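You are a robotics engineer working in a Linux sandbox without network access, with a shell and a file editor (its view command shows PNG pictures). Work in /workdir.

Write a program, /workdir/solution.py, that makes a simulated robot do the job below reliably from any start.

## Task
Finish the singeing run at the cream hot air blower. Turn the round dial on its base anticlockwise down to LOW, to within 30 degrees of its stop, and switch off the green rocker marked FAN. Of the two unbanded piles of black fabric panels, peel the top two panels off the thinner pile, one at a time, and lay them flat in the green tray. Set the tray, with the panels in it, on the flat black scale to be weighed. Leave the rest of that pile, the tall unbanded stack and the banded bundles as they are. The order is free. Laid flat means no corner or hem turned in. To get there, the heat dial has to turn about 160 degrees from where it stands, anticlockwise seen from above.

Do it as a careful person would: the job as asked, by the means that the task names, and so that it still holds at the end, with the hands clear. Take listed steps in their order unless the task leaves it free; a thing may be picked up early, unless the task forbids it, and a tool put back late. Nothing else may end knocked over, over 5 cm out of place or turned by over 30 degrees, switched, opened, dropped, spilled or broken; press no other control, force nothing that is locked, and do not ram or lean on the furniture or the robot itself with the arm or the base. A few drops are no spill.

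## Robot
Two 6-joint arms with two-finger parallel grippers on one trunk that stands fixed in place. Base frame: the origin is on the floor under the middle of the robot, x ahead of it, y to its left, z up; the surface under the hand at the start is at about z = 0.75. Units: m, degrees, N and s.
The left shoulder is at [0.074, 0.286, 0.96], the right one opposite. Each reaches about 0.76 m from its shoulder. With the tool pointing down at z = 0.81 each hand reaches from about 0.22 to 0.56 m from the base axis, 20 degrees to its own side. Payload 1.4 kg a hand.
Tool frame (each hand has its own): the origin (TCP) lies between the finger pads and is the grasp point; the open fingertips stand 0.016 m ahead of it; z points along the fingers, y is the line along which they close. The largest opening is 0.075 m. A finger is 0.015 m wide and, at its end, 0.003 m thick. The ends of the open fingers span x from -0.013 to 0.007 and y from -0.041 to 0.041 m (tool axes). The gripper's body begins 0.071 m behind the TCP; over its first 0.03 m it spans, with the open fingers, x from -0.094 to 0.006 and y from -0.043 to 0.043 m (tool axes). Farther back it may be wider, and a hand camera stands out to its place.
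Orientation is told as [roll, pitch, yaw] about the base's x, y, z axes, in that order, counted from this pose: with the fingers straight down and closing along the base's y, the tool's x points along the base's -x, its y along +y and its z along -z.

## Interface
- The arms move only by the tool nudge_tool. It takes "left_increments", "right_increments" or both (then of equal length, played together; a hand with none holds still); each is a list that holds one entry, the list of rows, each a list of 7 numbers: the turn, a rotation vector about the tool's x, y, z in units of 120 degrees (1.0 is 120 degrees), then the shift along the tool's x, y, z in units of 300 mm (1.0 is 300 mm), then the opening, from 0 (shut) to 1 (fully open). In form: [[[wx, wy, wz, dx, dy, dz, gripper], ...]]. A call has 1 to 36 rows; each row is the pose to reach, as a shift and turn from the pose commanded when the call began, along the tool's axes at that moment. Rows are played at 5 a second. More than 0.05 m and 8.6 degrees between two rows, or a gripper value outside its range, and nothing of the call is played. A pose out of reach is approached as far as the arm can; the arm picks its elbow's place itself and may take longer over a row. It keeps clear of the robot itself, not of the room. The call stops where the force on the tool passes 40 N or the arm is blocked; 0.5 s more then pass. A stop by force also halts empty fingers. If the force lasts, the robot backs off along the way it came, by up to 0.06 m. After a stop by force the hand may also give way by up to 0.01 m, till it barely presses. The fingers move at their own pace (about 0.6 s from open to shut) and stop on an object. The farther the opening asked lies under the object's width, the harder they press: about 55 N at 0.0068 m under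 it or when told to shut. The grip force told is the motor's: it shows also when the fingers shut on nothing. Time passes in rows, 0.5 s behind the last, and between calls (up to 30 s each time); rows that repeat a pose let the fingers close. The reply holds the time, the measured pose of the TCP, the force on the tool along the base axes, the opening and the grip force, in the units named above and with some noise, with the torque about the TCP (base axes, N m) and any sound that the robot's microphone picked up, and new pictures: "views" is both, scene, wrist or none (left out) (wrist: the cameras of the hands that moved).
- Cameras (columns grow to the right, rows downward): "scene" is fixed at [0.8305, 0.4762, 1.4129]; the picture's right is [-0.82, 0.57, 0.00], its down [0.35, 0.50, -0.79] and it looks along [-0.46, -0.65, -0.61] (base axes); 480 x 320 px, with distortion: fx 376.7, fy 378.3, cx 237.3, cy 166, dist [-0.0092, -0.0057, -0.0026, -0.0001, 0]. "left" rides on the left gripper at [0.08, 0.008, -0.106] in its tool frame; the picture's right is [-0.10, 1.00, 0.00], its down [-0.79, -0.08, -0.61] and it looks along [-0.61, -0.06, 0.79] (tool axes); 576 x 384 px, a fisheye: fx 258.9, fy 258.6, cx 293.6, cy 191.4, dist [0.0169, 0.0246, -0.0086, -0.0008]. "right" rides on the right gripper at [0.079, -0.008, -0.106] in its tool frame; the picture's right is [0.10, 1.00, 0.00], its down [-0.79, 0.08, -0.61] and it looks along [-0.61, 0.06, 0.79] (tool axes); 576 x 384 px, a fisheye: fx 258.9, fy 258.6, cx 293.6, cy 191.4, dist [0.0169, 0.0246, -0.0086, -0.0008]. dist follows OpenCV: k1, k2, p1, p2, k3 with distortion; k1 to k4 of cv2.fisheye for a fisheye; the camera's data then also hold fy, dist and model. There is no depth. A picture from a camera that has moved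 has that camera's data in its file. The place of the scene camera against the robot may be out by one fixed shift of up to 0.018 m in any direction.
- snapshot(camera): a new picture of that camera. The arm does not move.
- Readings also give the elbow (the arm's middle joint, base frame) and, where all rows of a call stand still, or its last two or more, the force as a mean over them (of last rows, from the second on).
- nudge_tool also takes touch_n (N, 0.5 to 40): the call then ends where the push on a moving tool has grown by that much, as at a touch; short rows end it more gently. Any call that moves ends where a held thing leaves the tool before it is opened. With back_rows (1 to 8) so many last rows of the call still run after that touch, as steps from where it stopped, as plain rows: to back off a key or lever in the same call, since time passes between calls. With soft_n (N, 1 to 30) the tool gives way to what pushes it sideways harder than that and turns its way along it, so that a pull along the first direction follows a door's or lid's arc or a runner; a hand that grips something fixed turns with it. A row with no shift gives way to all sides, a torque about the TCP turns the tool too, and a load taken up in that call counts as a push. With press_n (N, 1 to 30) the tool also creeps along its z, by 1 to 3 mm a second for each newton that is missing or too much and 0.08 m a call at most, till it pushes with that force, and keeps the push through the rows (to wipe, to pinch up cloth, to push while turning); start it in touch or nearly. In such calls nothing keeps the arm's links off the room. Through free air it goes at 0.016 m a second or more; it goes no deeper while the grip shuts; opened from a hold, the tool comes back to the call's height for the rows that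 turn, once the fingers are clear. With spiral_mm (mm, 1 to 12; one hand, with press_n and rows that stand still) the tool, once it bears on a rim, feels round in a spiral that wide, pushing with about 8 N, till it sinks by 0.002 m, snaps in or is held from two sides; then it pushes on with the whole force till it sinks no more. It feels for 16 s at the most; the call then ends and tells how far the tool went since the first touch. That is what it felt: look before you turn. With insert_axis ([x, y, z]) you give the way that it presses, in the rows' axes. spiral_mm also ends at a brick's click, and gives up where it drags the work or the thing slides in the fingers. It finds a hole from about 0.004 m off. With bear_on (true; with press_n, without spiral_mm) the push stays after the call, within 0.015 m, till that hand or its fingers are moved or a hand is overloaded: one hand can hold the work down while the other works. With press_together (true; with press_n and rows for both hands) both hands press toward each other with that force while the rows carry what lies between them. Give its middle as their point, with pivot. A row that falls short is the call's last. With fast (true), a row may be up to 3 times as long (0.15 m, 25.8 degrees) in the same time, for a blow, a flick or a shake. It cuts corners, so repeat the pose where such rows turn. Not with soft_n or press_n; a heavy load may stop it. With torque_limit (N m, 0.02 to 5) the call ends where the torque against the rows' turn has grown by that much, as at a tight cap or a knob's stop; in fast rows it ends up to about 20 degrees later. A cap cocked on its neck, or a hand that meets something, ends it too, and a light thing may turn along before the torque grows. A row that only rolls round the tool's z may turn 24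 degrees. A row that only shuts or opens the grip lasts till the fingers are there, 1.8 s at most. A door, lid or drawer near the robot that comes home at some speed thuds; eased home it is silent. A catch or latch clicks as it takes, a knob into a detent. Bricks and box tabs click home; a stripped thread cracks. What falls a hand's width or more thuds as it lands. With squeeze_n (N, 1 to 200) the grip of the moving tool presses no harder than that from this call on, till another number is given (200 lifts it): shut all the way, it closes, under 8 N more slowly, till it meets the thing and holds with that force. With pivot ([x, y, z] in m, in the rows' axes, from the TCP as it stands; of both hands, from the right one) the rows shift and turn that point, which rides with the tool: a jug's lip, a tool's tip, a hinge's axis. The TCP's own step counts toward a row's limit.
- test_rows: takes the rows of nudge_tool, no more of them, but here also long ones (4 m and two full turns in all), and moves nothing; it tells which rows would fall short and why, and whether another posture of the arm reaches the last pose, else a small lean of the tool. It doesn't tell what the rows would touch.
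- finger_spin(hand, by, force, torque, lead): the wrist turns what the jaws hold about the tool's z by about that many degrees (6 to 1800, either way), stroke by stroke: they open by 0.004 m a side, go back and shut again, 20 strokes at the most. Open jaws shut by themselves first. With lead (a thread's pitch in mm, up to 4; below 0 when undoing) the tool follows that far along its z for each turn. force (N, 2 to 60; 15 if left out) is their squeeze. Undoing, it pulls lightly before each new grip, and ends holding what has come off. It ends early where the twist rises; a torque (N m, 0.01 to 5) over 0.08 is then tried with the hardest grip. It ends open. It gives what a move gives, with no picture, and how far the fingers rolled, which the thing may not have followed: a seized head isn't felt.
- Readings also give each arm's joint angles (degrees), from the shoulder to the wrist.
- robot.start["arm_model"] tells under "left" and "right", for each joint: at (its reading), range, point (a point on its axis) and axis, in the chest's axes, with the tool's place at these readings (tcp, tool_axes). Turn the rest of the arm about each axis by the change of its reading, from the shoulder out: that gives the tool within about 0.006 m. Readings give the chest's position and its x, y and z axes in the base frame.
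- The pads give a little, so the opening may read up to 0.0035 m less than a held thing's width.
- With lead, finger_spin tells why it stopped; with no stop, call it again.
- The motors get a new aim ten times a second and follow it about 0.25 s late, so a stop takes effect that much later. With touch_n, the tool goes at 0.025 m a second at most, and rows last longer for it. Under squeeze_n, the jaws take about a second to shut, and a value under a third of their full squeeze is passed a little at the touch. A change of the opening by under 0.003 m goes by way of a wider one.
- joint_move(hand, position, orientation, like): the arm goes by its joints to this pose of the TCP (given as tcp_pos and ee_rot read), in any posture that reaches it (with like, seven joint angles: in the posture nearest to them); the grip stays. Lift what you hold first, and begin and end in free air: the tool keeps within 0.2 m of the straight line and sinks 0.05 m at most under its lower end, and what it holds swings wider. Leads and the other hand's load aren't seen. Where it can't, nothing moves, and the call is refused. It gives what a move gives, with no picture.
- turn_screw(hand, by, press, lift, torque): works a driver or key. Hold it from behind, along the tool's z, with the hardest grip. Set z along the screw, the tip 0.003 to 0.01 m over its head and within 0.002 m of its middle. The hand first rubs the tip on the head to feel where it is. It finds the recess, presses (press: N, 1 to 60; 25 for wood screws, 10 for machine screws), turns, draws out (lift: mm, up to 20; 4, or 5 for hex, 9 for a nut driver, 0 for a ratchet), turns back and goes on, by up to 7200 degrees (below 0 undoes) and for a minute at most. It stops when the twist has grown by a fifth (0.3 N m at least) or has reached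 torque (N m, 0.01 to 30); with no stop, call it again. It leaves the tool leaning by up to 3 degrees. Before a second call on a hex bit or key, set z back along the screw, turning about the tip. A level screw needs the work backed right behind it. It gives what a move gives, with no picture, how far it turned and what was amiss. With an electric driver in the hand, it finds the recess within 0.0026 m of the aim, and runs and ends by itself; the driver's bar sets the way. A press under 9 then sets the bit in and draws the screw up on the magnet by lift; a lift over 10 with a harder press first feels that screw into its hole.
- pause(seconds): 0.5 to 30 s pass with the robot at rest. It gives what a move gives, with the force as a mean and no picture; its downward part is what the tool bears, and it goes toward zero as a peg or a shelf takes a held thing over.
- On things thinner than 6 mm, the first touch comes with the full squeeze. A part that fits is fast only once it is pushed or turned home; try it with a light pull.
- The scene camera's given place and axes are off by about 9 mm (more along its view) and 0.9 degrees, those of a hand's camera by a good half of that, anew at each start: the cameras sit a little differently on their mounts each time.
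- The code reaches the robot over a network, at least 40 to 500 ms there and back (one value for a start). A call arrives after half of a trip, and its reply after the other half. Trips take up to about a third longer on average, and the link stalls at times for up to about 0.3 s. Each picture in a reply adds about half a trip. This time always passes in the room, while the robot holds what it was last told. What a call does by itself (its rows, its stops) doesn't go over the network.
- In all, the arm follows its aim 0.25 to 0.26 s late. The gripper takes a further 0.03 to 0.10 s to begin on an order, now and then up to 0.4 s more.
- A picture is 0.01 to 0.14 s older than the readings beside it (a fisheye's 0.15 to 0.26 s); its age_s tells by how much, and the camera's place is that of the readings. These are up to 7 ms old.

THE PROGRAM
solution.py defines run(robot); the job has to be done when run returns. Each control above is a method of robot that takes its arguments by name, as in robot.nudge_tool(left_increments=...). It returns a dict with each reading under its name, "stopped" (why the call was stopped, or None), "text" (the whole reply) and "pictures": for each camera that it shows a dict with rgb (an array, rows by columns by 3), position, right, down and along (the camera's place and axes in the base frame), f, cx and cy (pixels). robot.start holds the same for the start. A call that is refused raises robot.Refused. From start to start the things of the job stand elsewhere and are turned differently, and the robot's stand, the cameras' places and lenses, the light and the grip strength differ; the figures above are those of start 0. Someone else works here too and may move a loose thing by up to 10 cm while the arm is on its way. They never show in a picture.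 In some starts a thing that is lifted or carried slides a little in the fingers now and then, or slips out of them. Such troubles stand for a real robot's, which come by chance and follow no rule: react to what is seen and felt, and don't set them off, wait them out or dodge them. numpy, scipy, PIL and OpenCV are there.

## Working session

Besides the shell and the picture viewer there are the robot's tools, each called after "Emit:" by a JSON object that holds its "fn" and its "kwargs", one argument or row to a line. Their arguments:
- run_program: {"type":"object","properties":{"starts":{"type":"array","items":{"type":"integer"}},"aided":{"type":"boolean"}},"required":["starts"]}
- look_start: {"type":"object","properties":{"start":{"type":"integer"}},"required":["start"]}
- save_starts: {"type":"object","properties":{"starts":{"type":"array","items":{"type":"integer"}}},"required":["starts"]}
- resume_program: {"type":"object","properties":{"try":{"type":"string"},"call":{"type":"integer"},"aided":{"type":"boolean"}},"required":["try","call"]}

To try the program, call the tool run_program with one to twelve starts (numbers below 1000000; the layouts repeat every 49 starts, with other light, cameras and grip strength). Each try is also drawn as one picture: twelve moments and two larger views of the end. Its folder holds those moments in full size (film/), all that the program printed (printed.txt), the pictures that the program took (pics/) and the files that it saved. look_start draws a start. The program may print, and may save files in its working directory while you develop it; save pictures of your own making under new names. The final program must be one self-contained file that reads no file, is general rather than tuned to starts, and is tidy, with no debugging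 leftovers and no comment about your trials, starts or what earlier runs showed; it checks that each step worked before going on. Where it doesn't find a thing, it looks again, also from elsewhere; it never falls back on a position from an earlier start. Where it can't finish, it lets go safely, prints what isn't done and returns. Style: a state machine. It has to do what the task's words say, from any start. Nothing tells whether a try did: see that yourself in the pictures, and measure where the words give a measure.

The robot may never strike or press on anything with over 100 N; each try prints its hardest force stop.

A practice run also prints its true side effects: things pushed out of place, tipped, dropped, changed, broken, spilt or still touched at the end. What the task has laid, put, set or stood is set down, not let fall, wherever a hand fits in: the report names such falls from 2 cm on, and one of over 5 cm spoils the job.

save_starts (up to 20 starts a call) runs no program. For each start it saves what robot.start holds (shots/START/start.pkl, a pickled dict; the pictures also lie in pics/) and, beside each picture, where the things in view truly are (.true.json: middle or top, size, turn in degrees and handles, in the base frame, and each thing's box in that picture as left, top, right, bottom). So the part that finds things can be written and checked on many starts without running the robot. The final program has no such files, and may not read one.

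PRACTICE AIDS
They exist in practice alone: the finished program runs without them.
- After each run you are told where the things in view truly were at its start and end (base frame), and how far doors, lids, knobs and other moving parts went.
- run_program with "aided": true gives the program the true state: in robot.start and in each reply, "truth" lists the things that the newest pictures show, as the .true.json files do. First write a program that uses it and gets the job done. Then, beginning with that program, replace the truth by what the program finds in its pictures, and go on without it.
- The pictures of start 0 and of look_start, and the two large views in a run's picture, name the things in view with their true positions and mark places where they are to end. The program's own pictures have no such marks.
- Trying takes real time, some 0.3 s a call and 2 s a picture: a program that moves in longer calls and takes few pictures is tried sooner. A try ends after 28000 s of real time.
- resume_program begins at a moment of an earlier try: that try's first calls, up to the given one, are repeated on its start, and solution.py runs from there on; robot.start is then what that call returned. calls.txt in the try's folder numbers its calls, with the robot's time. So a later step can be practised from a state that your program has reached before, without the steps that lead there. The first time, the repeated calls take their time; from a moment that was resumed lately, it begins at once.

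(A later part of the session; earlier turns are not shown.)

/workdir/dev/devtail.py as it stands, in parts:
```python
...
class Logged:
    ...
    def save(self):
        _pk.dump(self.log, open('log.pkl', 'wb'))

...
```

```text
truly, at the end (base frame, m): heat dial middle [0.568, -0.14, 0.797], turned to -96.6 degrees (shut -110.0, open 110.0); black quarter panel middle [0.386, 0.296, 0.773], its own corners [[0.417, 0.386, 0.773], [0.334, 0.375, 0.773], [0.357, 0.206, 0.773], [0.415, 0.242, 0.773]], 100% lying open; done tray top [0.395, 0.3, 0.772], turned -90.0 degrees; black quarter panel middle [0.401, 0.298, 0.776], its own corners [[0.425, 0.385, 0.774], [0.345, 0.375, 0.775], [0.377, 0.207, 0.775], [0.433, 0.246, 0.775]], 100% lying open; green tray middle [0.395, 0.3, 0.803], turned -90.0 degrees; kitchen scale pan top [0.388, 0.3, 0.768], turned -90.0 degrees; fan switch middle [0.661, -0.116, 0.788], turned to -12.0 degrees (shut -12.0, open 12.0); kitchen scale middle [0.37, 0.3, 0.759], turned -90.0 degrees; kitchen scale tare button middle [0.284, 0.245, 0.769], slid to -0.0 (shut 0.0, open 0.002); bag of panels middle [0.406, -0.679, 0.785]; banded black panel middle [0.599, 0.417, 0.821], its own corners [[0.513, 0.456, 0.821], [0.52, 0.372, 0.824], [0.686, 0.381, 0.821], [0.656, 0.442, 0.821]], 100% lying open; banded black panel middle [0.6, 0.415, 0.819], its own corners [[0.513, 0.455, 0.819], [0.514, 0.371, 0.819], [0.687, 0.377, 0.819], [0.657, 0.438, 0.819]], 100% lying open; banded black panel middle [0.6, 0.415, 0.817], its own corners [[0.513, 0.454, 0.817], [0.514, 0.37, 0.817], [0.687, 0.377, 0.817], [0.657, 0.438, 0.817]], 100% lying open; banded black panel middle [0.6, 0.414, 0.816], its own corners [[0.513, 0.454, 0.815], [0.514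, 0.37, 0.815], [0.687, 0.376, 0.815], [0.657, 0.437, 0.815]], 100% lying open; rubber band middle [0.512, -0.607, 0.751]; banded black bundle middle [0.6, 0.537, 0.782], turned -92.0 degrees
truly, parts that move: heat dial turns from -110 (shut) to 110 (open) degrees: 60 at the start, -96.6 to 60 on the way, -96.6 at the end; fan switch turns from -12 (shut) to 12 (open) degrees: 12 at the start, -12 to 12 on the way, -12 at the end; kitchen scale tare button slides from 0 (shut) to 2 (open) mm: -0 at the start, -0 to -0 on the way, -0 at the end; blower head turns from -12 (shut) to 20 (open) degrees: 0.1 at the start, 0.1 to 0.1 on the way, 0.1 at the end; heater switch turns from -12 (shut) to 12 (open) degrees: -12 at the start, -12 to -12 on the way, -12 at the end
```

```bash
cd /workdir; cmp solution.py runs/041_start1037/solution.py && echo "same file"; cat runs/041_*/printed.txt | wc -c; ls runs/041_start1037/film | tr '\n' ' '; python3 - <<'EOF'
import glob
from PIL import Image, ImageDraw
o=Image.new('RGB',(4*400,3*267))
for i,d in enumerate(sorted(glob.glob('runs/041_*'))):
    fs=sorted(glob.glob(d+'/film/*.*g'))
    first=Image.open(fs[0]).size
    f=[f for f in fs if Image.open(f).size==first][:12][-1]
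    im=Image.open(f).convert('RGB').resize((400,267)).point(lambda v:int(255*(v/255)**0.6))
    ImageDraw.Draw(im).text((4,4),d[-4:]+' '+f.split('/')[-1],fill=(255,255,0))
    o.paste(im,(i%4*400,i//4*267))
o.save('view/ends041.png')
EOF
```

```text
same file
0
00_0s.png 01_24s.png 02_45s.png 03_96s.png 04_118s.png 05_153s.png 06_182s.png 07_226s.png 08_267s.png 09_336s.png 10_395s.png 11_482s.png 
```

View /workdir/view/ends041.png

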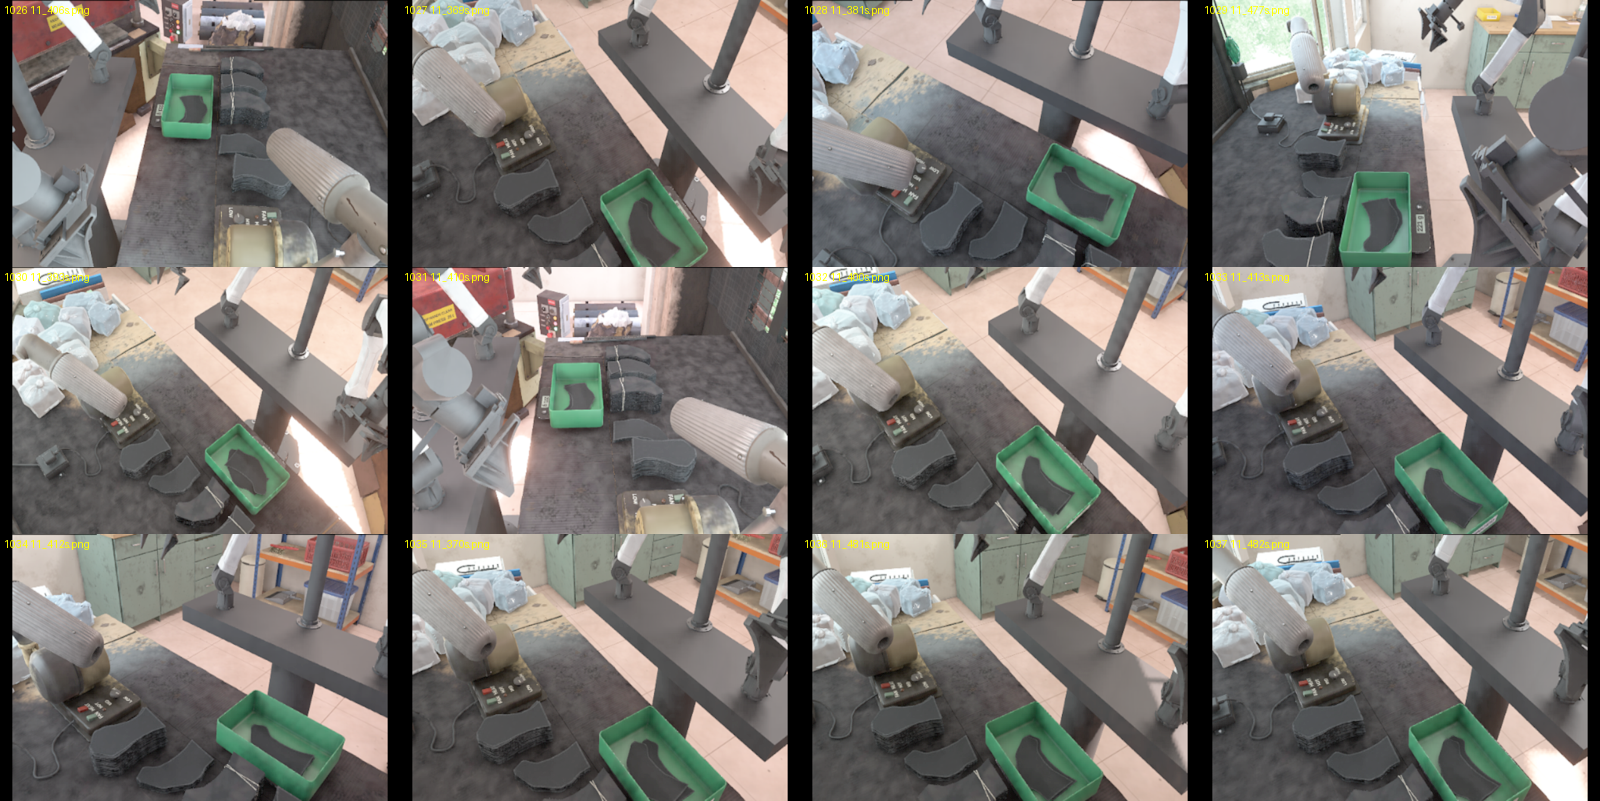

